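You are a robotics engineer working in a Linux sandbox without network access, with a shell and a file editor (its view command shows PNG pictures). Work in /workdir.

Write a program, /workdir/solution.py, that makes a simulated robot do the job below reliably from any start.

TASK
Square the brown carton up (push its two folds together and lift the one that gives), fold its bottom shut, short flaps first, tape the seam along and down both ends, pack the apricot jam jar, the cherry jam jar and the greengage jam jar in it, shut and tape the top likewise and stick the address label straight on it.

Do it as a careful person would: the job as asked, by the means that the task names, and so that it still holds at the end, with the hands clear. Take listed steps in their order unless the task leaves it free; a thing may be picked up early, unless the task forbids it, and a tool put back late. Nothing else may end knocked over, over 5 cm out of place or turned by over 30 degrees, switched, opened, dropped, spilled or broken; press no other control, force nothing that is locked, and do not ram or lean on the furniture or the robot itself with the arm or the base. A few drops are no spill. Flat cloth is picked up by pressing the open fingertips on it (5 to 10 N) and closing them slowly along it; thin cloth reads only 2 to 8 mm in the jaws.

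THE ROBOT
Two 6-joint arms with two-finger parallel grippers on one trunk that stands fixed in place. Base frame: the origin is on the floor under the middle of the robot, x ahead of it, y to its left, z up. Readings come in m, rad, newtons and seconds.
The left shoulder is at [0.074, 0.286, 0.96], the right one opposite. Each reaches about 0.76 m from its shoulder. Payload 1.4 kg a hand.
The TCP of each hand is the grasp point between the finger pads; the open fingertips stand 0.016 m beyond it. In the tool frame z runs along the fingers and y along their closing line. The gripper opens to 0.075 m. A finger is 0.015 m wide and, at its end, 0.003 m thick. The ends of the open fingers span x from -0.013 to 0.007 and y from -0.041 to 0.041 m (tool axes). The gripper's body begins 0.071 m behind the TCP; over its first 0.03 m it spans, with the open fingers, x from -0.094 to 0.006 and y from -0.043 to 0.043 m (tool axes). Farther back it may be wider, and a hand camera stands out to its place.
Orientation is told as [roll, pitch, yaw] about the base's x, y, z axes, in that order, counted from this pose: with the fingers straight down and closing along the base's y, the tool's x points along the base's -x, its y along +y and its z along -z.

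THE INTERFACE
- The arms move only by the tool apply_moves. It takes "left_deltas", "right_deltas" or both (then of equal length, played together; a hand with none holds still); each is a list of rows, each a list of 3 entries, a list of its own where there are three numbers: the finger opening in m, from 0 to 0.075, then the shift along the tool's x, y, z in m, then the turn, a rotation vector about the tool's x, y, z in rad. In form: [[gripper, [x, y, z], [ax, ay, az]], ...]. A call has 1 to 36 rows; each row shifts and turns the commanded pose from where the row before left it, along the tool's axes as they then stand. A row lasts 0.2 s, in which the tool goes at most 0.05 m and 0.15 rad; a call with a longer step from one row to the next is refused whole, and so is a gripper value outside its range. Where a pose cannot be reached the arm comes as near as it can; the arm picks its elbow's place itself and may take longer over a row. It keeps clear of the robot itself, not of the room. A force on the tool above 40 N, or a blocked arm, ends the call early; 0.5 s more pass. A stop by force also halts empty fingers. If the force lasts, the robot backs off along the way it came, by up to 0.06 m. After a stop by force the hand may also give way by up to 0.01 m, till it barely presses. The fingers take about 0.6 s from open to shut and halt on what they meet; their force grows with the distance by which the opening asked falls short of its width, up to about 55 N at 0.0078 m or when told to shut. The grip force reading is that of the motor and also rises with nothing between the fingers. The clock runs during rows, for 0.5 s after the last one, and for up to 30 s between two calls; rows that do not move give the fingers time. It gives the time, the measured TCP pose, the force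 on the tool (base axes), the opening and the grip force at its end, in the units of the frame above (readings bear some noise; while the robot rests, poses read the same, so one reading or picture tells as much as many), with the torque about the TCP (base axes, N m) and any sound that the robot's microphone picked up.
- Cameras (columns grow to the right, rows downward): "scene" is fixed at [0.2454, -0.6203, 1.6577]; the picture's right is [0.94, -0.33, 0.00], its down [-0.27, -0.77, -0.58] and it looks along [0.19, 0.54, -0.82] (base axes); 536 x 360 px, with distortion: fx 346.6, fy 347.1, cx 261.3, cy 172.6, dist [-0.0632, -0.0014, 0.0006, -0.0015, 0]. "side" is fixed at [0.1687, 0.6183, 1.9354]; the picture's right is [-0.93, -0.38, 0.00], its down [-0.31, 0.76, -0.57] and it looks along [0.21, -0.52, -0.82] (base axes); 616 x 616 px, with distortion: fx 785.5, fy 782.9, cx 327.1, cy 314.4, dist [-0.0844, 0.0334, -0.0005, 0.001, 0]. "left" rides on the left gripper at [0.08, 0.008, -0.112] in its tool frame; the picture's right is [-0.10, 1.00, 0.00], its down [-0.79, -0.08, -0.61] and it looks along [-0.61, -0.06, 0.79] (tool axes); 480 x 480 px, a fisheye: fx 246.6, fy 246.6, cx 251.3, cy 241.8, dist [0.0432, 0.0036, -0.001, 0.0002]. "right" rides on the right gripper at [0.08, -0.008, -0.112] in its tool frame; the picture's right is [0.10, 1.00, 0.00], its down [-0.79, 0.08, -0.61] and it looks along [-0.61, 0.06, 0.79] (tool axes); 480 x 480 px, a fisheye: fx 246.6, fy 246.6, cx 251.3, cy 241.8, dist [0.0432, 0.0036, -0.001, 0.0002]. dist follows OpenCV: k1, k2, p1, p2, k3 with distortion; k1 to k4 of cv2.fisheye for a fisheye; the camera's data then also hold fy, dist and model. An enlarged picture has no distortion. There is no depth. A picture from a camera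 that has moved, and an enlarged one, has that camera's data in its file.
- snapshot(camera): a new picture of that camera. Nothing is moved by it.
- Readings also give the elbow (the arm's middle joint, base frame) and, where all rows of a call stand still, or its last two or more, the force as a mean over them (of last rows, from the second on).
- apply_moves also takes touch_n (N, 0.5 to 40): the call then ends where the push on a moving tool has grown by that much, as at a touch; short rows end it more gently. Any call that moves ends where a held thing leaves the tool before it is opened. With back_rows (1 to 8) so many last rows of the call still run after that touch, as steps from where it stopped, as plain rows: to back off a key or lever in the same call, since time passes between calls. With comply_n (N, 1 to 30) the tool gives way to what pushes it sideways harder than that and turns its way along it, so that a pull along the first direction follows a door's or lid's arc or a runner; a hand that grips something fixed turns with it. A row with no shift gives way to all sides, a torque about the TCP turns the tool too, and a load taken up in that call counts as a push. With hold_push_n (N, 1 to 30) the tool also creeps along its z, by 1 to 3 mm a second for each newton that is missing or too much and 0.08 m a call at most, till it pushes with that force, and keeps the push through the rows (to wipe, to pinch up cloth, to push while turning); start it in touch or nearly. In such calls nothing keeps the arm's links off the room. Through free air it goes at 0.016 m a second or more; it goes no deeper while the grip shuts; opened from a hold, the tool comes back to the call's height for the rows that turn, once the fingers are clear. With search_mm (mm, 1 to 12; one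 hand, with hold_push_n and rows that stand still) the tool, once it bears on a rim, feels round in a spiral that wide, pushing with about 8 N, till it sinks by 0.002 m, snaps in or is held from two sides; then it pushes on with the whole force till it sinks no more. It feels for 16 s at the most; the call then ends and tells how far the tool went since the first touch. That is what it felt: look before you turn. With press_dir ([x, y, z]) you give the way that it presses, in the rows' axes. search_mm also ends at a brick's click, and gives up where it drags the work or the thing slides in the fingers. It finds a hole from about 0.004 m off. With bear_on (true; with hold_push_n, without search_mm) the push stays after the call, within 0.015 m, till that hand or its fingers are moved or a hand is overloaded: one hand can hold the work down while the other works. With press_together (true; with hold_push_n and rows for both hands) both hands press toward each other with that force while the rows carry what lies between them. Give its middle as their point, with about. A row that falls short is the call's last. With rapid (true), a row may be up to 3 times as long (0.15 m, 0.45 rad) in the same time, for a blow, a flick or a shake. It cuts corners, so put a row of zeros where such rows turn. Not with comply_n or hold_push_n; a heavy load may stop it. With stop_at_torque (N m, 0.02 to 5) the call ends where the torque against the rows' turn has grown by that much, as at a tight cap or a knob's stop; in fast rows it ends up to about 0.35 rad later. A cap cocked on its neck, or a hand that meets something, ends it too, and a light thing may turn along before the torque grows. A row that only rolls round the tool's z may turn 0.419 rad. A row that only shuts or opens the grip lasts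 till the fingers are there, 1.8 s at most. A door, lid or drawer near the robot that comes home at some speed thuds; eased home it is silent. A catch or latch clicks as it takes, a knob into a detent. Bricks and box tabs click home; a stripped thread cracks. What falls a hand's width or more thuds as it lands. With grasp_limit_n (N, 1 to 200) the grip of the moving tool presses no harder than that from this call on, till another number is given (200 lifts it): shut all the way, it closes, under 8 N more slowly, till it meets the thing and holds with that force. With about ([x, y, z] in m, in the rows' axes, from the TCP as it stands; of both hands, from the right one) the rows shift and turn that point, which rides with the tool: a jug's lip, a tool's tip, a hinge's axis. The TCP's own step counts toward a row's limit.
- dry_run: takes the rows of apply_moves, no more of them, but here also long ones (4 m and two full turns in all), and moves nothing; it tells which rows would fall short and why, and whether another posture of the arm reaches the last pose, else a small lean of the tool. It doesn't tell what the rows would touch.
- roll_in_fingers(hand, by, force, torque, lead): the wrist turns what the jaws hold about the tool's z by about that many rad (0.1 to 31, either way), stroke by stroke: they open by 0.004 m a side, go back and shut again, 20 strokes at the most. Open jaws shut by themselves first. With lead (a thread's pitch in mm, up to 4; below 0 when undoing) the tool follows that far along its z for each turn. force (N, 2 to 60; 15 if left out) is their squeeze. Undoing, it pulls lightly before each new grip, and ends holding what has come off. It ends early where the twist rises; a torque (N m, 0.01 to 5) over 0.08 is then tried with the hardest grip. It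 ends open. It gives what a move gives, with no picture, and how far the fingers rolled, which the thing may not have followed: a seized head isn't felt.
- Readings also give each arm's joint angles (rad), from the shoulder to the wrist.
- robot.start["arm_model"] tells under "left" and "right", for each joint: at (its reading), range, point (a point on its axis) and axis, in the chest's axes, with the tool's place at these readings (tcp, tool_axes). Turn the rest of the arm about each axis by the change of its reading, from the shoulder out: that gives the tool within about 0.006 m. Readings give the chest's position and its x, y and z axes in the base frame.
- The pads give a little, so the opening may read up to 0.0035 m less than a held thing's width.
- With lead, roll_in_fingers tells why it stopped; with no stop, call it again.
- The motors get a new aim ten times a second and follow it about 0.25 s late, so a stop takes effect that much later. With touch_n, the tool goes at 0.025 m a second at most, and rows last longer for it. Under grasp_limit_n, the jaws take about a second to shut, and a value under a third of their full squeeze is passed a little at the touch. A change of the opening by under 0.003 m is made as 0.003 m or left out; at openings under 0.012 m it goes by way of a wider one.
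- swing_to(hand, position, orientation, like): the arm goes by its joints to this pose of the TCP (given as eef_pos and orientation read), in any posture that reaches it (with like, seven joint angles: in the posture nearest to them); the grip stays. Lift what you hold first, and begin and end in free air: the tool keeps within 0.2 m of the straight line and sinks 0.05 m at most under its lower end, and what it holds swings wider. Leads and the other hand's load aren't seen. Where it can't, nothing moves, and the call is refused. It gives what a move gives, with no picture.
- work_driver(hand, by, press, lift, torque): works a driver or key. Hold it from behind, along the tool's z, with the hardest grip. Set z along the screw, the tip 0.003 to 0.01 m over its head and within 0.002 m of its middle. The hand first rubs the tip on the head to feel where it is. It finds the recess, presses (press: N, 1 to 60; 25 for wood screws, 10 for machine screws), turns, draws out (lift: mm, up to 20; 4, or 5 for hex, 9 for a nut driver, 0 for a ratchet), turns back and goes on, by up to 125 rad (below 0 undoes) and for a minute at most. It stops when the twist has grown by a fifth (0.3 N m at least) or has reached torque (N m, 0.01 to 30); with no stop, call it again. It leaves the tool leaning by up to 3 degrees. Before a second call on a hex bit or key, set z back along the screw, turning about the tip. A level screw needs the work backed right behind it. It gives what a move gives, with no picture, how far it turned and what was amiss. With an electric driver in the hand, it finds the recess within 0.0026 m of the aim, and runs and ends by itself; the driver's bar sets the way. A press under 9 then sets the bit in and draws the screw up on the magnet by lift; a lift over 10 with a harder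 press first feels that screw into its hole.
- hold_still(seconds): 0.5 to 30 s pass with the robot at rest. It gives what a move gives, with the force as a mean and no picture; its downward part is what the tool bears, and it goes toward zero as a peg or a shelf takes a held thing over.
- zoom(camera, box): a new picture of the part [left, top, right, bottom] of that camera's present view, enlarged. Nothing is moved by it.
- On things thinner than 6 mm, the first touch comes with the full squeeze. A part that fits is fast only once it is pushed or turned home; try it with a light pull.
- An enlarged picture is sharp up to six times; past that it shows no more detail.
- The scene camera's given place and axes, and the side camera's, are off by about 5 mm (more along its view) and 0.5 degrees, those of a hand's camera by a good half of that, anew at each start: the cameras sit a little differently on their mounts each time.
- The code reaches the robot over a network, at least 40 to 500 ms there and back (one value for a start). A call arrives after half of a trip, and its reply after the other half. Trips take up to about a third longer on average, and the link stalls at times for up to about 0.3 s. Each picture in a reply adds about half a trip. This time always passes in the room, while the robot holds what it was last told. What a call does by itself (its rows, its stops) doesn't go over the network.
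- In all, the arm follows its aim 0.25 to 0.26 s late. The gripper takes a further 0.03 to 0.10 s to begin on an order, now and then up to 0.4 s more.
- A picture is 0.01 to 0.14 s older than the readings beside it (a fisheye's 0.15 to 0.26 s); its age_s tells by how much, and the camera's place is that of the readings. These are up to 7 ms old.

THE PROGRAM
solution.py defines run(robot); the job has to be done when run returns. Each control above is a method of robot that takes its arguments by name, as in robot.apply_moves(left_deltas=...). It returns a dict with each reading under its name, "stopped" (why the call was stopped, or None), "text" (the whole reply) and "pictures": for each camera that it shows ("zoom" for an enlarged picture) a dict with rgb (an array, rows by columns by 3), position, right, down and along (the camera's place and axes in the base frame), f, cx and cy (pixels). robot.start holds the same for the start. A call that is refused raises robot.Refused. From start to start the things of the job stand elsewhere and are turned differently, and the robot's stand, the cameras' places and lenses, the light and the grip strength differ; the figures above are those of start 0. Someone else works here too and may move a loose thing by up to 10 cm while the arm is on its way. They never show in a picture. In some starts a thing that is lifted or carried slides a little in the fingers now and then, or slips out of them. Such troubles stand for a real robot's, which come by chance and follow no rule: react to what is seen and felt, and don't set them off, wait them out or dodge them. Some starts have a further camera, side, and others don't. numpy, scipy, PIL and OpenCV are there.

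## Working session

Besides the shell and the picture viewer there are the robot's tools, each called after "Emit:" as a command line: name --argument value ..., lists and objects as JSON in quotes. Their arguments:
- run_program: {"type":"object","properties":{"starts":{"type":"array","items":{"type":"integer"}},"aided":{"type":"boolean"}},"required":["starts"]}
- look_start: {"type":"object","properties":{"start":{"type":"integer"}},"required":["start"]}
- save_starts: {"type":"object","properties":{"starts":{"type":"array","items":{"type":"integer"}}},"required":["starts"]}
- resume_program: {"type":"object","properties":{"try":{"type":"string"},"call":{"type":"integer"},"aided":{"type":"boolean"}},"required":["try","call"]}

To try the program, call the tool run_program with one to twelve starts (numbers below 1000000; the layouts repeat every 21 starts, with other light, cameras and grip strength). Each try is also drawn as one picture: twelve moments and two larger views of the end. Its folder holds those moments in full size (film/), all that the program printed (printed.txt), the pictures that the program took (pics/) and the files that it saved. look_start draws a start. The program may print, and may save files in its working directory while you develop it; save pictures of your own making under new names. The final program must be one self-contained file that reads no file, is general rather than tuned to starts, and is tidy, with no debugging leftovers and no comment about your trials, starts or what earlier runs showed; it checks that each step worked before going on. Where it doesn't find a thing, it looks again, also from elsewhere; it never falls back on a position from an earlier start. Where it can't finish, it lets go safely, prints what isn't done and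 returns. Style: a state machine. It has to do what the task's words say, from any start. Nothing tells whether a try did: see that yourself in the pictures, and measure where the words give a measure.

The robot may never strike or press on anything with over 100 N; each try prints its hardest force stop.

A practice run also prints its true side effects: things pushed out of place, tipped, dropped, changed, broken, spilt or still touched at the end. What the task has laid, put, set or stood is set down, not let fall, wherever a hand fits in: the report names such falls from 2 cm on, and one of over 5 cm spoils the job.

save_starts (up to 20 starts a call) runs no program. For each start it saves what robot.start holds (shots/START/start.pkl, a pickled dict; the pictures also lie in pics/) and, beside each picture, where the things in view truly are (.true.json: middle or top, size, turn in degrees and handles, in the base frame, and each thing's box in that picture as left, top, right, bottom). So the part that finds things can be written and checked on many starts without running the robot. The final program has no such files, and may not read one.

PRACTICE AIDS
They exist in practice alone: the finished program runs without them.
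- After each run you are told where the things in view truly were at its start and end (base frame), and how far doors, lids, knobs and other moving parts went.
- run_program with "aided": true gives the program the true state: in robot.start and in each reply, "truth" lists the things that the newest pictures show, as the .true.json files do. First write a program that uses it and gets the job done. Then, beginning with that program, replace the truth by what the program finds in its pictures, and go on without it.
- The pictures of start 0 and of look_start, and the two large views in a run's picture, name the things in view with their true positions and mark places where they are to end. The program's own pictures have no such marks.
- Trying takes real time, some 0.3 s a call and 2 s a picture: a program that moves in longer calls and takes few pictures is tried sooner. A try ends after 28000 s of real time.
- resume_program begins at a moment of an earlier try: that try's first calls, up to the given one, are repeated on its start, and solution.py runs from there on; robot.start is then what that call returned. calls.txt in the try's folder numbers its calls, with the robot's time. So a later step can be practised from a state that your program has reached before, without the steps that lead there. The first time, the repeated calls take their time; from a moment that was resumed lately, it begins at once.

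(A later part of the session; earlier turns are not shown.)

```bash
cd /workdir/dev; cat job3.py dbg.py dog.py
```

```text
    def tip_over(self):
        """Takes the carton's near corners between both hands' pads and stands it on its far end."""
        self.attempt('tip the carton on its end', 3)
        self.peer(self.box, *HANDS)
        box, goal = self.find_box(), self.spot

        def clasp(at, s, z, lean, force, gap=0.):
            aims = {}
            for hand, side in ('left', 1), ('right', -1):
                R = frame(rotv(-at.e * side * .92) @ -Z, x=-at.e)
                aim = Aim(at.centre + at.way(s, side * (WIDE + gap), z), R, .075, -at.w * side * force, pad(.075, -np.sign(R[2, 1])))
                aims[hand] = leaning(hand, aim, -at.w, lean)
            return aims

        def play(*steps, **how):
            return self.move(**{hand: [aims[hand] for aims in steps] for hand in HANDS}, **how)

        over = clasp(box, -.08, .22, .5, 0, .035)
        self.move(**{hand: aim.but(by_joints=True) for hand, aim in over.items()}, speed=.25)
        play(clasp(box, -.075, .14, .5, 0, .018))
        self.settle(*HANDS)
        self.show('ready'); self.picture('left'); self.picture('right')
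        play(clasp(box, -.075, .14, .5, 1), clasp(box, -.075, .14, .5, 7), speed=.05)
        self.show('squeezed')
        for s, z, lean in (-.05, .19, .4), (-.02, .225, .25), (0, .245, .1), (.035, .215, .05), (.075, .175, 0):
            play(clasp(goal if z > .19 or s > 0 else box, s, z, lean, 7), speed=.07)
            self.show(f'z {z}'); self.angles()
        play(clasp(goal, .075, .175, 0, 0), clasp(goal, .075, .18, 0, 0, .02), clasp(goal, .04, .26, .3, 0, .04), speed=.08)
        self.park(*HANDS)
        self.picture('scene')
        return 'turn_over'

    def turn_over(self):
        """Takes the carton, which stands on its end, by a long flap and sets it down on its bottom."""
        self.attempt('set the carton on its bottom', 3)
        self.peer(self.spot, 'left')
        box, goal = self.find_tipped(), self.spot

        def pinch(at, s, z, lean, grip=0, force=NONE):
            R = frame(rotv(-at.w * lean) @ -Z, x=-at.e)
            return Aim(at.centre + at.way(s, -WIDE + .002, z), R, grip, force, TIP)

        def hold(s, z):
            return leaning('left', pinch(goal, s, z, 0), -goal.w, .1)

        self.move(left=[pinch(box, -.125, .23, .9, .04).but(by_joints=True), pinch(box, -.1, .14, 1.3, .04)], speed=.25)
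        self.settle('left')
        self.picture('left')
        self.move(left=pinch(box, -.055, .125, 1.45, .04), speed=.08)
        self.move(left=pinch(box, -.055, .125, 1.45), rest=3)
        self.show('shut', 'left'); self.angles()
        if self.left.width < .001: raise Trouble('missed the flap')
        self.move(left=[pinch(box, -.055, .17, 1.3), pinch(goal, -.04, .205, .8), hold(-.03, .205), hold(-.025, .17)], speed=.1)
        self.show('edge', 'left'); self.angles()
        self.move(left=hold(-.025, .17), rest=2, options=dict(grasp_limit_n=4))
        for s, z in (0, .157), (.02, .136):
            self.move(left=hold(s, z).but(force=-Z * 2), speed=.06)
            self.show(f'z {z}', 'left'); self.angles()
        down = self.left.aim.but(force=NONE)
        self.move(left=down.but(grip=.025), rest=1, options=dict(grasp_limit_n=200))
        self.move(left=leaning('left', down.but(goal.way(-.03, 0, .07), grip=.025), -goal.w), speed=.1)
        self.park('left')
        self.picture('scene')
        self.end, self.seam = 'top', SEAM_ON_BOTTOM
        return 'pack'

    def pack(self):
        """Sets the next jar into the carton; the hand's wide side goes toward the carton's middle."""
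        name = JARS[self.packed]
        self.attempt('pack the ' + name, 4)
        s, camera_side, tilt = ((.067, 1, .5), (.003, 1, .02), (-.064, -1, .3))[self.packed]
        self.peer(self.spot, 'right')
        box = self.box = self.find_box()

        def holding(place, yaw):
            return Aim(place, rz(yaw) @ rx(math.pi) @ ry(tilt), .075, point=TIP)

        def grip_at(place):
            grips = [holding(vec(place[0], place[1], JAR_TOP - .018), turn)
                     for turn in np.arange(1.6, 3.2, .1)]
            return first_in_reach(grips, lambda aim: [('right', aim), ('right', aim.but(Z * .05))], .15)

        def inside(s, z):
            aim = holding(box.centre + box.e * s + Z * z, box.yaw + (camera_side < 0) * math.pi).but(grip=0)
            aim = leaning('right', aim, box.e)
            return aim.but(box.w * (aim.R[:, 2] @ box.w) * np.clip(.174 - z, 0, .1) * .7)

        grip = grip_at(self.find_jar(name))
        self.move(right=leaning('right', grip.but(Z * .17), -Y).but(by_joints=True), speed=.25)
        self.picture('right')
        self.move(right=grip.but(Z * .05), speed=.2)
        self.settle('right')
        self.picture('right')
        self.move(right=grip, speed=.07)
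        self.move(right=grip.but(grip=0), rest=4)
        self.show('shut', 'right')
        if not MOCK and self.right.width < .04: raise Trouble('missed the jar')
        self.right.load = JAR_LOAD
        self.move(right=[grip.but(Z * .04, grip=0), leaning('right', grip.but(Z * .18, grip=0), -Y)], speed=.15)
        self.move(right=inside(s * .5, .245).but(by_joints=True), speed=.2)
        self.settle('right')
        self.show('over', 'right'); self.picture('right')
        self.move(right=[inside(s * .5, .19), inside(s * .7, .14), inside(s, .1), inside(s, .075)], speed=.08)
        self.show('in', 'right'); self.angles()
        self.move(right=inside(s, .052), speed=.04)
        self.right.load = None
        self.move(right=inside(s, .05), speed=.04)
        self.show('down', 'right'); print(self.TT[name]["centre"], self.TT[name]["tilt"])
        self.move(right=inside(s, .052).but(grip=.064), rest=2)
        self.move(right=[aim.but(grip=.064) for aim in (inside(s, .085), inside(s * .7, .14), inside(s * .5, .21))], speed=.1)
        self.picture('right')
        print(self.TT[name]["centre"], self.TT[name]["tilt"])
        self.packed += 1
        return 'pack' if self.packed < len(JARS) else 'fold_short'

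    def pinching(self, centre, yaw, tilt, grip=0, back=0.):
        """The left hand at the near end of a label that lies there, tilted about the label's short side."""
        Q = rz(yaw)
        R = Q @ ry(tilt) @ rz(self.slant) @ frame(X, y=-Z)
        return Aim(centre + Q @ vec(-.042, -.015 * self.slant, 0) - R[:, 2] * back, R, grip, point=TIP)

    def label(self):
        """Pinches the label where it stands out over the feeder and lifts it off."""
        self.attempt('pick up the label', 4)
        self.peer(self.box, *HANDS)
        self.park('right')
        box = self.box = self.find_box()
        centre, yaw = self.find_label()

        def poses(option):
            self.slant, tilt = option
            return [('left', aim) for aim in (self.pinching(centre, yaw, tilt), self.pinching(centre, yaw, tilt, back=.04),
                                              self.pinching(box.at(0, .028, .006), box.yaw, .55))]

        self.slant, tilt = first_in_reach([(slant, tilt) for tilt in (.55, .7, .85, 1.) for slant in (-.3, -.5, -.7, .3)], poses, .12)
        print('slant', self.slant, tilt)
        ready = self.pinching(centre, yaw, tilt, .04, .04)
        self.move(left=[self.pinching(centre + Z * .1, yaw, tilt + .1, .075, .01).but(by_joints=True)], speed=.25)
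        self.picture('left')
        self.move(left=[ready.but(Z * .03), ready], speed=.12)
        self.settle('left')
        self.picture('left')
        self.move(left=self.pinching(centre, yaw, tilt, .04), speed=.06)
        self.move(left=self.pinching(centre, yaw, tilt), rest=4)
        self.show('shut', 'left')
        self.move(left=[self.pinching(centre + Z * .02, yaw, tilt, back=.015), self.pinching(centre + vec(.02, -.02, .14), yaw, tilt)], speed=.1)
        self.picture('left')
        return 'stick'

    def stick(self):
        """Lays the label on the carton from its free end; the right hand pins it and then rubs it down."""
        box = self.box

        def laying(s, h, tilt, grip=0, back=0.):
            return self.pinching(box.at(s, .028, h), box.yaw, tilt, grip, back)

        def rub(s, h, down=0, t=0.):
            return leaning('right', Aim(box.at(s, .028 + t, h), frame(-Z, x=-box.w), 0, -Z * down, TIP), box.e, .55)

        self.move(left=laying(.04, .105, .15).but(by_joints=True), speed=.18)
        self.settle('left')
        self.picture('left'); print(self.TT['address label'])
        self.move(left=[laying(.03, .05, .2), laying(.015, .025, .4), laying(0, .01, .55)],
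                  right=[rub(.04, .15, t=-.08).but(by_joints=True)], speed=.1)
        self.settle('left')
        self.show('laid', 'left'); self.picture('left'); print(self.TT['address label'])
        self.move(right=[rub(.035, .06), rub(.035, .02)], speed=.12)
        self.settle('right')
        self.move(right=[rub(.035, 0, 2), rub(.035, 0, 8)], speed=.05)
        self.show('pinned')
        self.move(left=laying(0, .014, .55, .014), rest=2)
        self.move(left=[laying(-.03, .014, .55, .014), laying(-.04, .02, .55, .014, .05)], speed=.06)
        self.move(left=laying(-.04, .1, .55, .014, .05).but(box.w * .05), speed=.15)
        self.park('left')
        for s in .05, .018, .002, -.014, -.03, -.046:
            self.move(right=[self.right.aim.but(Z * .018, force=NONE), rub(s, .018), rub(s, 0, 2), rub(s, 0, 8)], speed=.08)
        self.move(right=[rub(s, .03), rub(0, .1, t=-.08)], speed=.15)
        self.peer(box, 'right')
        self.park('right')
        self.look('done', box.at(0, 0, 0), .3); print(self.TT['address label'])
        return None

import pickle, json, base64
from PIL import Image
np.set_printoptions(precision=4, suppress=True, linewidth=170)
STATE = None; MOCK = False; BODY = None; FROM = None; UNTIL = None; PICS = True; STRICT = False; TOP = False; QUIET = True
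import builtins
def print(*a, **k):
    with open('log.txt', 'a') as f: builtins.print(*a, **k, file=f)
    if a and str(a[0]).startswith(('TROUBLE', 'wall', 'WATCH', 'not done', 'END')): builtins.print(*a, **k)
class Dev(Job):
    n = 0; T = {}; fresh = {}; was = None; state = 'calibrate'; mock_width = .003
    def call(self, name, **args):
        r = Job.call(self, name, **args); self.n += 1; self.last = r
        if r.get('clock') is not None: self.clock = r['clock']
        if r.get('truth'): self.T = {t['name'].replace('brown carton ', ''): t for t in r['truth']}; self.TT = {**self.TT, **self.T}
        if name == 'snapshot': self.fresh = {**(self.fresh if self.was == name else {}), **self.T}
        self.was = name
        odd = [l for l in r['text'].split('\n') if not l.startswith(('stop', 'clock', 'left_', 'right_', 'chest', 'left joints', 'right joints', 'picture', 'zoom', 'heard' if QUIET else 'zoom'))]
        if name == 'apply_moves' and (odd or r['stopped']): print(f'[{self.n}]', r['stopped'], [o[:200] for o in odd])
        return r
    def move(self, *a, **k):
        why = Job.move(self, *a, **k)
        if MOCK: self.heard = 'heard: snap, rip'
        if why == 'out of reach' and STRICT: raise Trouble('OUT OF REACH')
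        return why
    def mark(self, tag=''):
        d = {k: v for k, v in self.__dict__.items() if k not in ('robot', 'last')}; d['zeros'] = ZEROS
        pickle.dump(d, open(f'state_{self.n}.pkl', 'wb')); print(f'== mark {tag} call {self.n} t={self.clock}')
    def show(self, tag, *hs):
        for h in hs or HANDS:
            a = self.arms[h]
            print(f'{tag} {h[0]} p', np.round(a.at(a.aim.point), 3), 'err', np.round((a.at(a.aim.point) - a.aim.p) * 1e3), 'deg', np.round(np.degrees(logr(a.R @ a.aim.R.T)), 1), 'F', a.force, 'w', a.width, 'm %.2f' % margin(h, a.aim.tcp, a.aim.R))
    def snap(self, cam, name, box=None):
        r = self.call('zoom', camera=cam, box=box) if box else self.call('snapshot', camera=cam)
        p = r['pictures']['zoom' if box else cam]; name = f'p{self.n:03d}_{name}'
        Image.fromarray(p['rgb']).save(name + '.png'); pickle.dump((p, r.get('truth'), {h: (a.p, a.R, a.width) for h, a in self.arms.items()}), open(name + '.pkl', 'wb'))
        return p
    def look(self, name, P, size=.55, cam=None):
        cam = cam or ('side' if 'side' in self.cams else 'scene')
        c = self.cams[cam]; P = np.array(P, float)
        u, v = project(c, P); h = size / 2 * c['f'] / norm(P - c['position']); H, W = c['shape']
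        self.snap(cam, name, [int(max(0, u - h * W / H)), int(max(0, v - h)), int(min(W, u + h * W / H)), int(min(H, v + h))])
        self.angles(name)
    def angles(self, tag=''):
        c = self.T.get('brown carton', {}); i = self.T.get('inside', {})
        print('  ', tag, ' '.join(f"{''.join(w[0] for w in k.split())}={t['now']:.0f}" for k, t in sorted(self.T.items()) if 'now' in t), i.get('top'), i.get('yaw'), 'tilt', c.get('tilt'))
    def depth(self):
        if MOCK: return
        t = self.T.get('back bottom flap'); u = self.T.get('back wall'); v = self.T.get('back top flap')
        if not t or not (u or v): return
        c = vec(*t['centre']); d = unit(c - vec(*(u or v)['centre'])); e = vec(*t['axis']); e = e * np.sign(e @ self.right.R[:, 0])
        p = self.right.at(self.right.aim.point) - c
        print('   in flap: s %.3f depth %.3f off %.3f' % (.255 + p @ e, .0375 - p @ d, p @ np.cross(d, e)), 'tool', np.round(self.right.R[:, 2] @ np.column_stack([e, d, np.cross(d, e)]), 2))
    def world(self):
        T = self.T0; out = []
        for k in ('label feeder', 'jam board', 'apricot jam jar', 'cherry jam jar', 'greengage jam jar'):
            if k in T and k not in getattr(self, 'gone', ()): out.append((k, vec(*T[k]['centre']), rz(rad(T[k]['yaw'])), vec(*T[k]['size']) / 2))
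        out.append(('~table', vec(.9, 0, .7), np.eye(3), vec(.62, 1, .04)))
        if self.state not in ('calibrate', 'survey', 'pry', 'square', 'stand', 'turn_over', 'tip_over'):
            b = getattr(self, 'box', self.spot); H = b.seam
            out.append(('~carton', b.centre + Z * H / 2, b.Q, vec(.105, .075, H / 2)))
            if self.state in ('fold_short', 'pack'):
                for t in (-1, 1): out.append((f'~long{t}', b.centre + Z * (H + .037) + b.w * t * .073, b.Q, vec(.102, .002, .038)))
            if self.state == 'pack':
                out.pop(-3)
                for t in (-1, 1): out.append((f'short{t}', b.centre + Z * (H + .07) / 2 + b.e * t * .103, b.Q, vec(.002, .075, (H + .07) / 2)))
                for t in (-1, 1): out.append((f'long{t}', b.centre + Z * (H + .075) / 2 + b.w * t * .073, b.Q, vec(.105, .002, (H + .075) / 2)))
        return out
    def calibrate(self):
        if MOCK: globals()['calibration'] = lambda p: ({h: np.zeros(6) for h in HANDS}, {}, {})
        return Job.calibrate(self)
    def find_scene(self):
        T = self.T0 = {**self.T0, **self.TT}; jars = [vec(*t['centre']) for k, t in T.items() if k.endswith('jar')]
        feeder = vec(*T['address label']['centre']) + X * .026; board = vec(*T['jam board']['centre'])
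        edge = min(feeder[0] - .075, board[0] - .11)
        gun = locate_gun(self.picture('scene'), vec(.66, -.26), (.6, .4), .002)[1]
        self.spot = Box((max(.45, edge + .09), np.clip(board[1] + .275, -.01, .04)), WORK_YAW, SEAM_ON_FLAPS)
        self.taping_spot = Box((self.spot.centre[0], np.clip(gun[1] + .215 - (gun[0] - .6) * .4, self.spot.centre[1], .06)), WORK_YAW, SEAM_ON_FLAPS); print('spot', self.spot.centre, self.taping_spot.centre, gun)
    def picture(self, camera):
        if MOCK: return Job.picture(self, camera)
        p = Job.picture(self, camera)
        Image.fromarray(p['rgb']).save(f'q{self.n:03d}_{self.state}_{camera}.jpg', quality=90)
        pickle.dump((p, self.last.get('truth'), {h: (a.p, a.R, a.width) for h, a in self.arms.items()}, self.TT), open(f'q{self.n:03d}_{self.state}_{camera}.pkl', 'wb'))
        return p
    def find_flat(self):
        i = self.TT['inside']; yaw = rad(i['yaw'] + 90); Q = rz(yaw)
        return Flat(vec(*i['top']) + Q @ vec(.042, .105, 0), yaw)
    def find_box(self):
        seam = self.seam
        if MOCK: return Box((self.box if self.state in ('fold_long', 'aim_gun', 'tip_over', 'label') else self.spot).centre, self.spot.yaw, seam)
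        T = self.fresh
        for c in self.fixed:
            if 'inside' not in T: self.snap(c, 'x'); T = {**T, **self.T}
        f = T.get('brown carton'); th = rad(T.get('left wall', T.get('right wall', {})).get('now', 90))
        yaw0 = rad((f or T.get('back wall') or T['inside'])['yaw']); yaw = (yaw0 - WORK_YAW + math.pi / 2) % math.pi + WORK_YAW - math.pi / 2
        if 'inside' in T: c = vec(*T['inside']['top']) + rz(yaw0) @ X * .075 * math.cos(th)
        elif 'left wall' in T and 'right wall' in T: c = (vec(*T['left wall']['centre']) + T['right wall']['centre']) / 2
        elif 'back wall' in T and f: c = (vec(*f['centre']) + T['back wall']['centre']) / 2
        else:
            c = vec(*(f or T['back wall'])['centre']); w = rz(yaw) @ Y
            c = c + w * .074 * np.sign((self.spot.centre - c) @ w)
        print('box', c, deg(yaw), deg(th))
        return Box(c, yaw, seam, math.cos(th))
    def both(self):
        self.snap('scene', 'boxs'); T = {**self.T}; self.snap('side' if 'side' in self.cams else 'scene', 'boxs'); T.update(self.T); return T
    def find_tipped(self):
        if MOCK: return Box(self.spot.at(.02, 0), self.spot.yaw, .21)
        T = self.fresh; i = vec(*T['inside']['top']); n = i - (T.get('brown carton') or T['back wall'])['centre']
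        n = unit(vec(n[0], n[1], 0)); a = math.atan2(n[1], n[0]); side = np.sign(n @ self.spot.w); yaw = a - side * math.atan2(.076, .042)
        print('tipped', i, deg(yaw)); return Box(i - rz(yaw) @ X * .078, yaw, .21)
    def find_label(self):
        t = self.TT['address label']; return vec(*t['centre']), rad(t['yaw'] + 90)
    def roller_truly(self):
        t = self.T.get('red tape gun')
        if not t or MOCK: return None
        c, h = vec(*t['centre']), vec(*t['handles'][0]); R = self.right.R
        a = unit(c - h); b = unit(R[:, 1] - a * (a @ R[:, 1])); k = math.atan2(17, 93)
        u, v = a * math.cos(k) + b * math.sin(k), b * math.cos(k) - a * math.sin(k)
        return c + u * .1415 + v * .0503
    def true_roller(self):
        p = self.roller_truly()
        return None if p is None else np.round(self.box.Q.T @ (p - self.box.at(0, 0)) * 1e3)
    def find_roller(self):
        p = self.roller_truly()
        if p is None: print('NO GUN TRUTH'); return 0.
        print('roller error', np.round(self.box.Q.T @ (p - self.right.at(ROLLER)) * 1e3))
        return (self.right.at(ROLLER) - p) @ self.box.w
    packed = 0
    def find_jar(self, name):
        self.gone = JARS[:self.packed + 1]
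        return vec(*self.TT[name]['centre'])
def run(robot):
    global BODY
    b = BODY = Dev(robot); b.last = robot.start; b.clock = 0
    if STATE:
        import io
        class U(pickle.Unpickler):
            def find_class(s, m, n): return globals()[n] if n in globals() and not m.startswith('numpy') else super().find_class(m, n)
        b.__dict__.update(U(io.BytesIO(base64.b64decode(STATE))).load()); ZEROS.update(b.zeros)
    else:
        b.cams = {k: {**{a: v for a, v in p.items() if a != 'rgb'}, 'shape': p['rgb'].shape[:2], 'axes': np.column_stack([p['right'], p['down'], p['along']])} for k, p in robot.start['pictures'].items()}
        b.T = b.T0 = b.TT = {t['name'].replace('brown carton ', ''): t for t in robot.start.get('truth', [])}
    b.state = FROM or b.state
    if FROM and not STATE:
        b.find_scene(); b.park(*HANDS)
        if FROM in ('pack', 'label', 'stick') or TOP: b.gone = JARS * (FROM != 'pack'); b.end, b.seam = 'top', SEAM_ON_BOTTOM
    for _ in range(60):
        if b.state in (None, UNTIL) or not hasattr(b, b.state): break
        try:
            b.state = getattr(b, b.state)()
        except Trouble as e:
            print('TROUBLE', b.state, b.n, e); b.picture('scene'); break
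        b.mark(b.state)


_run = run
def run(robot):
    import os, signal, threading, traceback
    def bark(*a):
        print('WATCHDOG', flush=True); traceback.print_stack(); raise SystemExit(1)
    try:
        signal.signal(signal.SIGALRM, bark); signal.alarm(DOGTIME)
    except Exception as e:
        print('no alarm', e)
    t = threading.Timer(DOGTIME + 30, lambda: os._exit(3)); t.daemon = True; t.start()
    t0 = time.time()
    import sys, types
    if __name__ not in sys.modules or not hasattr(sys.modules[__name__], "Arm"):
        m = sys.modules.get(Arm.__module__) or sys.modules.setdefault(Arm.__module__, types.ModuleType(Arm.__module__))
        m.__dict__.update({k: v for k, v in globals().items() if isinstance(v, type) and v.__module__ == Arm.__module__})
    try:
        _run(robot)
    finally:
        t.cancel(); print('wall %.0f s' % (time.time() - t0))
```

```bash
cd /workdir/dev; cat see0.py see1.py see2.py ev.py off.py; cat /tmp/t1.py
```

```text
def unblocked(picture, hands):
    """Marks the picture's pixels that neither the lens's rim nor these hands cover; a hand is a pose and an opening."""
    clear = np.ones(picture['rgb'].shape[:2], np.uint8)
    if picture.get('model') == 'fisheye':
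        rows, columns = np.indices(clear.shape)
        clear[np.hypot(columns - picture['cx'], rows - picture['cy']) > picture['f'] * 1.1] = 0
    for p, R, opening in hands:
        g = opening / 2
        parts = [[(x, y, z) for x in (-.094, .008) for y in (-.05, .05) for z in (-.068, -.1)],
                 [(x, y, z) for x in (-.08, -.008) for y in (-.035, .035) for z in (-.1, -.2)]]
        for side in -1, 1:
            slices = [[(x, side * y, z) for x in (low, .007) for y in (g - .001, g + thick)]
                      for z, low, thick in ((.017, -.013, .004), (-.045, -.047, .022), (-.07, -.094, .042))]
            parts += [slices[0] + slices[1], slices[1] + slices[2]]
        for part in parts:
            corners = p + np.array(part) @ R.T
            share = np.linspace(0, 1, 5)[:, None, None, None]
            points = (corners[:, None] * share + corners * (1 - share)).reshape(-1, 3)
            points = points[(points - picture['position']) @ picture['axes'][:, 2] > .005]
            if len(points) > 2:
                outline = cv2.convexHull(np.clip(project(picture, points), -9999, 9999).astype(np.int32))
                cv2.fillConvexPoly(clear, outline, 0)
    return {**picture, 'clear': cv2.erode(clear, np.ones((9, 9), np.uint8))}


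class View:
    """A picture laid out on a plane: columns run along `right`, rows along `down`, `step` metres apart."""
    def __init__(self, picture, centre, size, step, right=-Y, down=-X):
        self.centre, self.step, self.right, self.down = centre, step, right, down
        self.shape = round(size[1] / step), round(size[0] / step)
        rows, columns = np.indices(self.shape)
        pixels = project(picture, self.place(columns, rows)).astype(np.float32)
        self.rgb = cv2.remap(picture['rgb'], pixels, None, cv2.INTER_LINEAR, borderMode=cv2.BORDER_REPLICATE).astype(np.float32)
        self.seen = cv2.remap(picture['clear'], pixels, None, cv2.INTER_NEAREST) > 0

    def place(self, column, row):
        across, along = np.asarray(column) - (self.shape[1] - 1) / 2, np.asarray(row) - (self.shape[0] - 1) / 2
        return self.centre + self.step * (across[..., None] * self.right + along[..., None] * self.down)


def best_fit(layers, yaws, reach):
    """Slides and turns a pattern over level views of one size. A layer is a view, its evidence and the weights
    as a function of the thing's own x and y. Gives the best score, place and yaw."""
    view = layers[0][0]
    offsets = np.arange(-round(reach / view.step), round(reach / view.step) + 1) * view.step
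    grid = offsets[None, :, None] * view.right + offsets[:, None, None] * view.down
    best = None
    for yaw in yaws:
        x, y = grid @ rz(yaw)[:, 0], grid @ rz(yaw)[:, 1]
        score = sum(cv2.filter2D(((evidence - .5) * layer.seen).astype(np.float32), -1, weights(x, y).astype(np.float32),
                                 borderType=cv2.BORDER_CONSTANT) for layer, evidence, weights in layers)
        row, column = np.unravel_index(score.argmax(), score.shape)
        if best is None or score[row, column] > best[0]:
            best = float(score[row, column]), view.place(column, row), yaw
    return best


def contrast(distance, band):
    """Weights that take the mean inside an outline less the mean in a band round it, given the distance from it."""
    inside, around = np.clip(.5 - distance / .002, 0, 1), np.clip(.5 - np.abs(distance - band / 2) / .002 + band / .004, 0, 1)
    return inside / inside.sum() - around / around.sum()


def rectangle(x, y, half_x, half_y):
    return np.maximum(np.abs(x) - half_x, np.abs(y) - half_y)


def redness(rgb):
    r, g, b = np.moveaxis(rgb, -1, 0)
    return np.clip(((r - g) - 1.5 * np.abs(g - b)) / (r + 30) * 8, 0, 1)


def locate_gun(picture, centre, size, step):
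    """The tape gun on its side, by its red hub and handle: score, the place to grip, the way toward its head."""
    hub, handle = (View(picture, vec(centre[0], centre[1], TABLE + z), size, step) for z in (.054, .029))
    return best_fit([(hub, redness(hub.rgb), lambda x, y: contrast(np.hypot(x - .0905, y - .0257) - .037, .012) / 2),
                     (handle, redness(handle.rgb), lambda x, y: contrast(rectangle(x + .038, y, .062, .016), .016) / 2)],
                    np.radians(np.arange(-116, -63, 2)), .145)


ZERO_ERROR, PLAY = vec(.016, .003, .004, .03, .025, .03), vec(.003, .0015, .001, .004, .004, .003)
MOUNT_ERROR = {True: np.repeat([.002, .004], 3), False: np.repeat([.005, .007], 3)}


def crossing(v):
    """The matrices that take the cross product with these vectors."""
    return np.cross(np.eye(3), v[..., None, :])


def corrected(picture, joints, mount):
    """The picture with its camera where it truly is, given the errors of the joints' readings and of its mount."""
    place, axes = picture['position'] + picture['axes'] @ mount[:3], picture['axes'] @ rotv(mount[3:])
    hand = picture['camera']
    if hand in HANDS:
        (p0, R0, _), (p1, R1, _) = fk(hand, picture['q'] - ZEROS[hand]), fk(hand, picture['q'] + joints)
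        place, axes = p1 + R1 @ R0.T @ (place - p0), R1 @ R0.T @ axes
    return {**picture, 'position': place, 'axes': axes}


def features(picture):
    """The picture's SIFT features: their rays in the camera's axes, and their descriptors."""
    grey = cv2.createCLAHE(2., (4, 4)).apply(cv2.cvtColor(picture['rgb'], cv2.COLOR_RGB2GRAY))
    points, descriptors = cv2.SIFT_create(1800, contrastThreshold=.015).detectAndCompute(grey, picture['clear'])
    if len(points) < 20:
        return np.zeros((0, 3)), np.zeros((0, 128))
    return rays_of(picture, np.array([point.pt for point in points]) - .25), np.sqrt(descriptors / descriptors.sum(1, keepdims=True))


def matches(pictures, found, a, b):
    """The numbers of the features that two pictures share."""
    (rays_a, looks_a), (rays_b, looks_b) = found[a], found[b]
    if min(len(rays_a), len(rays_b)) == 0:
        return np.zeros((2, 0), int)
    normals = np.cross(unit(pictures[b]['position'] - pictures[a]['position']), rays_a @ pictures[a]['axes'].T)
    alike = looks_a @ looks_b.T * (np.abs((normals @ pictures[b]['axes']).astype(np.float32) @ rays_b.T.astype(np.float32)) < .16)
    partner, (second, first) = alike.argmax(1), np.partition(alike, -2, axis=1)[:, -2:].T
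    good = np.nonzero((1 - first < .62 * (1 - second)) & (first > .85) & (alike.argmax(0)[partner] == np.arange(len(partner))))[0]
    if len(good) >= 12:
        ends = [rays[:, :2] / rays[:, 2:] for rays in (rays_a[good], rays_b[partner[good]])]
        fits = cv2.findEssentialMat(*ends, np.eye(3), cv2.RANSAC, .99, .008, 400)[1]
        if fits is not None and fits.sum() >= 12:
            return np.array([good, partner[good]])[:, fits[:, 0] > 0]
    return np.zeros((2, 0), int)


def tracks(pictures):
    """Each sighting of a spot that shows in several pictures: the picture's number, the spot's number, the ray."""
    found = [features(picture) for picture in pictures]
    starts = np.cumsum([0] + [len(rays) for rays, _ in found])
    links = np.hstack([matches(pictures, found, a, b) + starts[[a, b], None] for b in range(len(found)) for a in range(b)])
    spot = connected_components(coo_matrix((np.ones(links.shape[1]), links), (starts[-1],) * 2), directed=False)[1]
    count = np.bincount(spot)[spot]
    kept = np.nonzero((count > 1) & (count <= len(found)))[0]
    return np.searchsorted(starts, kept, 'right') - 1, np.unique(spot[kept], return_inverse=True)[1], np.vstack([rays for rays, _ in found])[kept]


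def summed(index, values, count):
    total = np.zeros((count,) + values.shape[1:])
    np.add.at(total, index, values)
    return total


def calibration(pictures):
    """Adjusts the joints' zeros and the cameras' mounts until all pictures agree on the room and on the table's height.
    Gives both, and the number of sightings that agree."""
    view, spot, rays = tracks(pictures)
    cameras, views, spots = sorted({picture['camera'] for picture in pictures}), len(pictures), spot.max(initial=0) + 1
    spread = np.concatenate([ZERO_ERROR] * len(cameras) + [MOUNT_ERROR[camera in HANDS] for camera in cameras] + [PLAY] * views)
    blocks = [(cameras.index(picture['camera']), len(cameras) + cameras.index(picture['camera']), 2 * len(cameras) + k)
              for k, picture in enumerate(pictures)]
    effect = np.zeros((views, 6, len(spread) // 6, 6))
    for k, (picture, (zero, mount, play)) in enumerate(zip(pictures, blocks)):
        effect[k, :, mount] = np.kron(np.eye(2), picture['axes'])
        if picture['camera'] in HANDS:
            effect[k, :, zero] = effect[k, :, play] = twists(picture['camera'], picture['q'], picture['position'])
    effect = effect.reshape(6 * views, -1)
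    errors, weight, distance = np.zeros((len(spread) // 6, 6)), np.ones(len(spot)), np.ones(len(spot))
    for scale in .06, .04, .03, .02, .015, .01, .007, .005, .004, .003, .003, .003, .003:
        now = [corrected(picture, errors[zero] + errors[play], errors[mount]) for picture, (zero, mount, play) in zip(pictures, blocks)]
        eye = np.array([picture['position'] for picture in now])[view]
        ray = np.einsum('nij,nj->ni', np.array([picture['axes'] for picture in now])[view], rays)
        across = np.eye(3) - ray[:, :, None] * ray[:, None]
        for _ in range(3):
            pull = across * (weight / distance ** 2)[:, None, None]
            places = np.linalg.solve(summed(spot, pull, spots) + 1e-7 * np.eye(3), summed(spot, pull @ eye[..., None], spots))[..., 0]
            sight = places[spot] - eye
            distance = np.maximum(np.linalg.norm(sight, axis=1), .1)
            miss = across @ sight[..., None] / distance[:, None, None]
            weight = ((sight * ray).sum(1) > .12) / (1 + (miss ** 2).sum((1, 2)) / scale ** 2) ** 2 + 1e-6
        by_place = across / distance[:, None, None]
        rows = np.concatenate([by_place, -by_place, crossing(ray), miss], 2)
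        normal = rows.swapaxes(1, 2) @ rows * (weight / (.7 * scale) ** 2)[:, None, None]
        own, slope = summed(spot, normal[:, :3, :3], spots) + .01 * np.eye(3), summed(spot, normal[:, :3, 9], spots)
        height, vague = places[:, 2] - TABLE, np.sqrt(np.linalg.inv(own)[:, 2, 2])
        on_table = (scale < .011) * (vague < .006) / (1 + (height / np.maximum(1.2 * scale, 1.5 * vague)) ** 2) ** 2 / .003 ** 2
        own[:, 2, 2] += on_table
        slope[:, 2] += on_table * height
        shared = summed(spot * views + view, normal[:, :3, 3:9], spots * views).reshape(spots, views, 3, 6).swapaxes(1, 2).reshape(spots, 3, -1)
        reduced = np.linalg.solve(own, shared).reshape(3 * spots, -1)
        stiffness = block_diag(*summed(view, normal[:, 3:9, 3:9], views)) - shared.reshape(3 * spots, -1).T @ reduced
        push = summed(view, normal[:, 3:9, 9], views).ravel() - reduced.T @ slope.ravel()
        errors -= np.linalg.solve(effect.T @ stiffness @ effect + np.diag(spread ** -2), effect.T @ push + errors.ravel() / spread ** 2).reshape(-1, 6)
    agreeing = {camera: int(sum((weight[view == k] > .3).sum() for k, picture in enumerate(pictures) if picture['camera'] == camera)) for camera in cameras}
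    return dict(zip(cameras, errors)), dict(zip(cameras, errors[len(cameras):])), agreeing


BLURS = (1.2, 2.5, 5., 10.)
G0, RIDGE, PRIOR = .025, .4, 2.


def with_edges(picture):
    """Adds, for several blurs, how strongly each pixel lies on an edge: the cosine and sine of twice the edge's normal."""
    image = cv2.GaussianBlur(np.log(picture['rgb'].astype(np.float32) + 25), (0, 0), .8)
    across, down = cv2.Sobel(image, -1, 1, 0, scale=1 / 8), cv2.Sobel(image, -1, 0, 1, scale=1 / 8)
    xx, yy, xy = (across * across).mean(2), (down * down).mean(2), (across * down).mean(2)
    scale = (picture['clear'] / (xx + yy + G0 ** 2)).astype(np.float32)
    field, busy, edges = np.dstack([xx - yy, 2 * xy]) * scale[..., None], (xx + yy) * scale, []
    for blur in BLURS:
        smooth = cv2.GaussianBlur(busy, (0, 0), blur * 1.3)
        ridge = np.dstack([cv2.Sobel(smooth, -1, 0, 2) - cv2.Sobel(smooth, -1, 2, 0), -2 * cv2.Sobel(smooth, -1, 1, 1)]) * blur ** 2 * RIDGE
        layer = cv2.GaussianBlur(field, (0, 0), blur) - cv2.GaussianBlur(field, (0, 0), 3 * blur) + ridge
        edges.append(np.pad(layer * picture['clear'][..., None] * (1 + blur / 2), ((1, 1), (1, 1), (0, 0))))
    return {**picture, 'edges': edges}


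def sampled(segments, spacing=.012):
    """Short pieces along these segments, each as its two ends."""
    pieces = []
    for a, b in np.array(segments, float):
        count = max(2, int(norm(b - a) / spacing + .51))
        share = (np.arange(count)[:, None] + [.3, .7]) / count
        pieces.append(a + share[..., None] * (b - a))
    return np.concatenate(pieces)


def in_sight(eye, points, panels):
    """Which points no panel hides from the eye; a panel is a corner and two sides."""
    rays, sight = eye - points, np.ones(len(points), bool)
    rays /= np.linalg.norm(rays, axis=1, keepdims=True)
    for corner, a, b in panels:
        dual = np.linalg.inv(np.column_stack([a, b, unit(np.cross(a, b))]))
        start, way = (points - corner) @ dual.T, rays @ dual.T
        reach = -start[:, 2] / (way[:, 2] + 1e-9)
        hit = start[:, :2] + way[:, :2] * reach[:, None]
        sight &= ~((reach > 0) & (np.abs(start[:, 2]) > .0012) & (np.abs(hit - .5) < .495).all(1))
    return sight


def support(picture, pieces, blur):
    """How well the picture shows an edge along each piece, looking within about `blur` metres of it."""
    pixels = project(picture, pieces)
    middle, way = pixels.mean(-2), pixels[..., 1, :] - pixels[..., 0, :]
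    distance = norm(pieces.reshape(-1, 3)[::7].mean(0) - picture['position'])
    layer = picture['edges'][int(np.argmin(np.abs(np.log(np.array(BLURS) * distance / (blur * picture['f'])))))]
    rows, columns = (np.clip(middle[..., k] + 1.5, 0, layer.shape[1 - k] - 1).astype(int) for k in (1, 0))
    field, (u, v) = layer[rows, columns], np.moveaxis(way, -1, 0)
    length = u * u + v * v + 1e-9
    return (field[..., 0] * (v * v - u * u) - field[..., 1] * 2 * u * v) / length * np.minimum(1, np.sqrt(length) / 2.5)


def placed(points, poses):
    """Points of a thing at several poses: x and y, yaw, and the skew of its own y axis."""
    x, y, yaw, skew = (poses[:, k].reshape(-1, *[1] * (points.ndim - 1)) for k in range(4))
    s, t = points[..., 0] + skew * points[..., 1], np.sqrt(1 - skew * skew) * points[..., 1]
    return np.stack(np.broadcast_arrays(x + s * np.cos(yaw) - t * np.sin(yaw), y + s * np.sin(yaw) + t * np.cos(yaw),
                                        TABLE + points[..., 2]), -1)


def visible(pictures, pieces, panels, pose):
    """For each picture, which pieces of a thing's edges it can show."""
    corners = placed(np.array([(corner, corner + a, corner + b) for corner, a, b in panels]), pose[None])[0]
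    panels = [(corner, a - corner, b - corner) for corner, a, b in corners]
    middles = placed(pieces.mean(1), pose[None])[0]
    return [in_sight(picture['position'], middles, panels) for picture in pictures]


def fitted(pictures, shape, pose, spread, count=1500):
    """The pose, within about that spread, at which the shape's edges lie best on those in the pictures, and its score."""
    pieces, panels = sampled(shape[0]), shape[1]
    random, spread = np.random.default_rng(0), np.array(spread, float)
    poses = pose + random.uniform(-1, 1, (count, 4)) * spread
    width = max(spread[0], .1 * spread[2])
    while True:
        width *= .55
        sights = visible(pictures, pieces, panels, pose)
        scores = sum(support(picture, placed(pieces[sight], poses), np.clip(width * .5, .0012, .008)).sum(1)
                     for picture, sight in zip(pictures, sights) if sight.any())
        best = poses[np.argsort(-scores)[:20]]
        pose = best[0]
        if width < .0008:
            return best[:8].mean(0), float(scores.max() / sum(sight.sum() for sight in sights))
        step = width * vec(.45, .45, 5, 6) * (spread > 0)
        poses = np.concatenate([best, best[np.arange(280) ** 2 * 20 // 280 ** 2] + random.normal(size=(280, 4)) * step])
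        poses[:, 3] = np.clip(poses[:, 3], -.6, .6)


def flap_shape(seam, side, angle):
    """The edges and the panel of a carton's upper flap."""
    s, t = side
    outward, a = vec(s, t, 0), rad(angle)
    along, up = vec(t * (LONG - .004), s * (WIDE - .005), 0), (Z * math.cos(a) - outward * math.sin(a)) * FLAP
    hinge = vec(s * LONG, t * WIDE, seam - (.006 if s else .002))
    edges = [(hinge - along + up, hinge + along + up), (hinge - along, hinge - along + up), (hinge + along, hinge + along + up)]
    return edges, [(hinge - along, along * 2, up)]


def carton_shape(seam, angles):
    """The edges and panels of the standing carton, with its upper flaps folded in by these angles."""
    edges, panels = [], []
    for side, angle in zip(SIDES, angles):
        s, t = side
        along, middle, top = vec(t * LONG, s * WIDE, 0), vec(s * LONG, t * WIDE, 0), Z * (seam - (.006 if s else .002))
        panels.append((middle - along, along * 2, top))
        for offset in -.002, .002:
            face, half = middle + vec(s, t, 0) * offset, along * (1 + min(offset, 0) / LONG)
            levels = [NONE, top] + [Z * (seam - top[2] + .074)] * (seam > SEAM_ON_BOTTOM)
            edges += [(face - half + level, face + half + level) for level in levels]
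            edges += [(face + half * k, face + half * k + top) for k in (-1, 1) if t]
        flap = flap_shape(seam, side, angle)
        edges, panels = edges + flap[0], panels + flap[1]
    return edges, panels


def flap_angle(pictures, pose, seam, angles, number):
    """The angle at which that flap best fits the pictures; it keeps its angle unless another fits clearly better."""
    edges, panels = carton_shape(seam, angles)
    own = flap_shape(seam, SIDES[number], angles[number])[0]
    rest = sampled([edge for edge in edges if not any(np.array_equal(edge, other) for other in own)], .008)
    del panels[2 * number + 1]
    options = np.arange(-30, 112, 3)
    flaps = [flap_shape(seam, SIDES[number], angle) for angle in options]
    pieces = np.array([sampled(flap[0], .008) for flap in flaps])
    scores = PRIOR * np.exp(-((options - angles[number]) / 12) ** 2)
    for picture, sight in zip(pictures, visible(pictures, pieces.reshape(-1, 2, 3), panels, pose)):
        scores += (support(picture, placed(pieces, pose[None])[0], .002) * sight.reshape(len(options), -1)).sum(1)
    for picture, sight in zip(pictures, visible(pictures, rest, panels, pose)):
        shown = support(picture, placed(rest, pose[None])[0], .002) * sight
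        scores += [shown @ visible([picture], rest, flap[1], pose)[0] for flap in flaps]
    best = np.clip(scores.argmax(), 1, len(options) - 2)
    below, peak, above = scores[best - 1:best + 2]
    return float(options[best] + np.clip(1.5 * (above - below) / (2 * peak - below - above + 1e-9), -3, 3))


def locate_box(pictures, guess, reach, skew):
    """The standing carton near the guess, with its flaps' angles, and how well it fits."""
    pose, angles = vec(*guess.centre[:2], guess.yaw, guess.skew), list(guess.angles)
    for spread in (reach, reach, reach * 7, skew), (.006, .006, .05, min(skew, .06)):
        pose, score = fitted(pictures, carton_shape(guess.seam, angles), pose, spread, int(400 + 2e6 * spread[0] ** 2))
        for number in 2, 3, 0, 1:
            angles[number] = flap_angle(pictures, pose, guess.seam, angles, number)
    return Box(pose[:2], pose[2], guess.seam, pose[3], angles), score


def locate_tipped(pictures, guess, reach):
    """The carton that stands on its far end, with its open top toward the robot, and how well it fits."""
    edges, panels = carton_shape(SEAM_ON_BOTTOM, (0, 0, 0, 0))
    turn, shift = np.array([[0, 0, -1.], [0, 1, 0], [-1, 0, 0]]), vec(.086, 0, LONG + .002)
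    shape = np.array(edges) @ turn + shift, [(corner @ turn + shift, a @ turn, b @ turn) for corner, a, b in panels]
    pose, score = fitted(pictures, shape, vec(*guess.centre[:2], guess.yaw, 0), (reach, reach, reach * 7, 0), int(400 + 2e6 * reach ** 2))
    return Box(pose[:2], pose[2], 2 * LONG), score


def locate_flat(pictures, middle, yaw, reach, turn):
    """The flat carton near that place, and how well it fits."""
    corners = [vec(-.124, -.18, 0), vec(.124, -.18, 0), vec(.124, .18, 0), vec(-.124, .18, 0)]
    edges = [(corners[k - 1] + Z * z, corners[k] + Z * z) for k in range(4) for z in (.001, .01)]
    edges += [(vec(x * .05, .03, .011), vec(x * .122, .03, .011)) for x in (-1, 1)] * 3
    panels = [(corners[0] + Z * .01, X * .248, Y * .36)]
    pose, score = fitted(pictures, (edges, panels), vec(*middle[:2], yaw, 0), (reach, reach, turn, 0), int(400 + 6e5 * reach * turn / 8))
    return Flat(vec(*pose[:2], 0) + rz(pose[2]) @ Y * .18, pose[2]), score
exec(open('/workdir/dev/off.py').read())
def load(f):
    p,tr,h,TT=pickle.load(open(f,'rb')); T={t['name'].replace('brown carton ',''):t for t in tr or []}
    return with_edges(p),T,TT
def true_box(T,TT,seam):
    A={**TT,**T}; i=A['inside']; th=rad(A.get('left wall',A.get('right wall'))['now']); y0=rad(i['yaw'])
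    yaw=(y0-WORK_YAW+math.pi/2)%math.pi+WORK_YAW-math.pi/2; top=seam<.15
    c=vec(*i['top'])+rz(y0)@X*.077*math.cos(th)
    names=['right top flap','left top flap','front top flap','back top flap'] if top else ['left bottom flap','right bottom flap','back bottom flap','front bottom flap']
    if abs(yaw-y0)<1 and top: names=[names[1],names[0],names[3],names[2]]
    return Box(c,yaw,seam,math.cos(th),[A[n]['now'] for n in names])
def draw(p,shape,pose,col=(0,255,0)):
    im=p['rgb'].copy(); pieces=sampled(shape[0]); s=visible([p],pieces,shape[1],pose)[0]
    for a,b in project(p,placed(pieces[s],pose[None])[0]): cv2.line(im,tuple(np.int32(a*8)),tuple(np.int32(b*8)),col,1,cv2.LINE_AA,3)
    return im
def pose_of(b): return vec(*b.centre[:2],b.yaw,b.skew)
import pickle,json,glob,sys
for _f in ['kin.py','motion.py','shapes.py','main.py']+sorted(glob.glob('/workdir/dev/see*.py')): exec(open(_f if _f[0]=='/' else '/workdir/dev/'+_f).read())
np.set_printoptions(precision=3, suppress=True, linewidth=170)
def truth(start):
    T={}
    for f in glob.glob(f'/workdir/shots/{start}/pics/*.true.json'):
        for t in json.load(open(f))['things']: T[t['name'].replace('brown carton ','')]=t
    return T
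def shot(i): return pickle.load(open(f'/workdir/shots/{i}/start.pkl','rb'))
def sheet(ims, cols, names=None, out='/tmp/m.png'):
    ims=[np.clip(np.dstack([i]*3) if i.ndim==2 else i,0,255).astype(np.uint8) for i in ims]
    H=max(i.shape[0] for i in ims); W=max(i.shape[1] for i in ims); rows=-(-len(ims)//cols)
    M=np.zeros((rows*(H+2),cols*(W+2),3),np.uint8)
    for k,i in enumerate(ims):
        y,x=k//cols*(H+2),k%cols*(W+2); M[y:y+i.shape[0],x:x+i.shape[1]]=i
        cv2.putText(M,str(names[k] if names else k),(x+2,y+12),0,.4,(0,255,0),1)
    cv2.imwrite(out,M[...,::-1])
exec(open('/workdir/dev/ev.py').read())
for G0,RIDGE in (.025,0),(.025,.4),(.015,.4),(.015,.8):
  rng=np.random.default_rng(1); print(G0,RIDGE)
  for s in (1,3,5,8,12,17,19):
    L=sorted(glob.glob(f'/workdir/runs/092_start{s}/q*fold_short_*.pkl'))
    for k in range(0,len(L),4):
        P=[load(f) for f in L[k:k+2]]; T={**P[0][1],**P[1][1]}; seam=.174 if k==0 else .1
        tb=true_box(T,P[1][2],seam)
        g=Box(tb.centre+rng.uniform(-.025,.025,3),tb.yaw+rng.uniform(-.15,.15),seam,.15)
        t0=time.time(); b,sc=locate_box([p[0] for p in P],g,.035,.25)
        o=[fitted([p[0]],carton_shape(seam,tb.angles),pose_of(tb),(.012,.012,.06,.06),600)[0]-pose_of(tb) for p in P]
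        print(s,'err',np.round((b.centre-tb.centre)[:2]*1e3),'yaw %.1f skew %.1f'%(deg(b.yaw-tb.yaw),deg(b.skew-tb.skew)),np.round(np.array(b.angles)-tb.angles),'sc %.2f'%sc,'L',np.round(o[0]*[1e3,1e3,57,57]),'R',np.round(o[1]*[1e3,1e3,57,57]))
```

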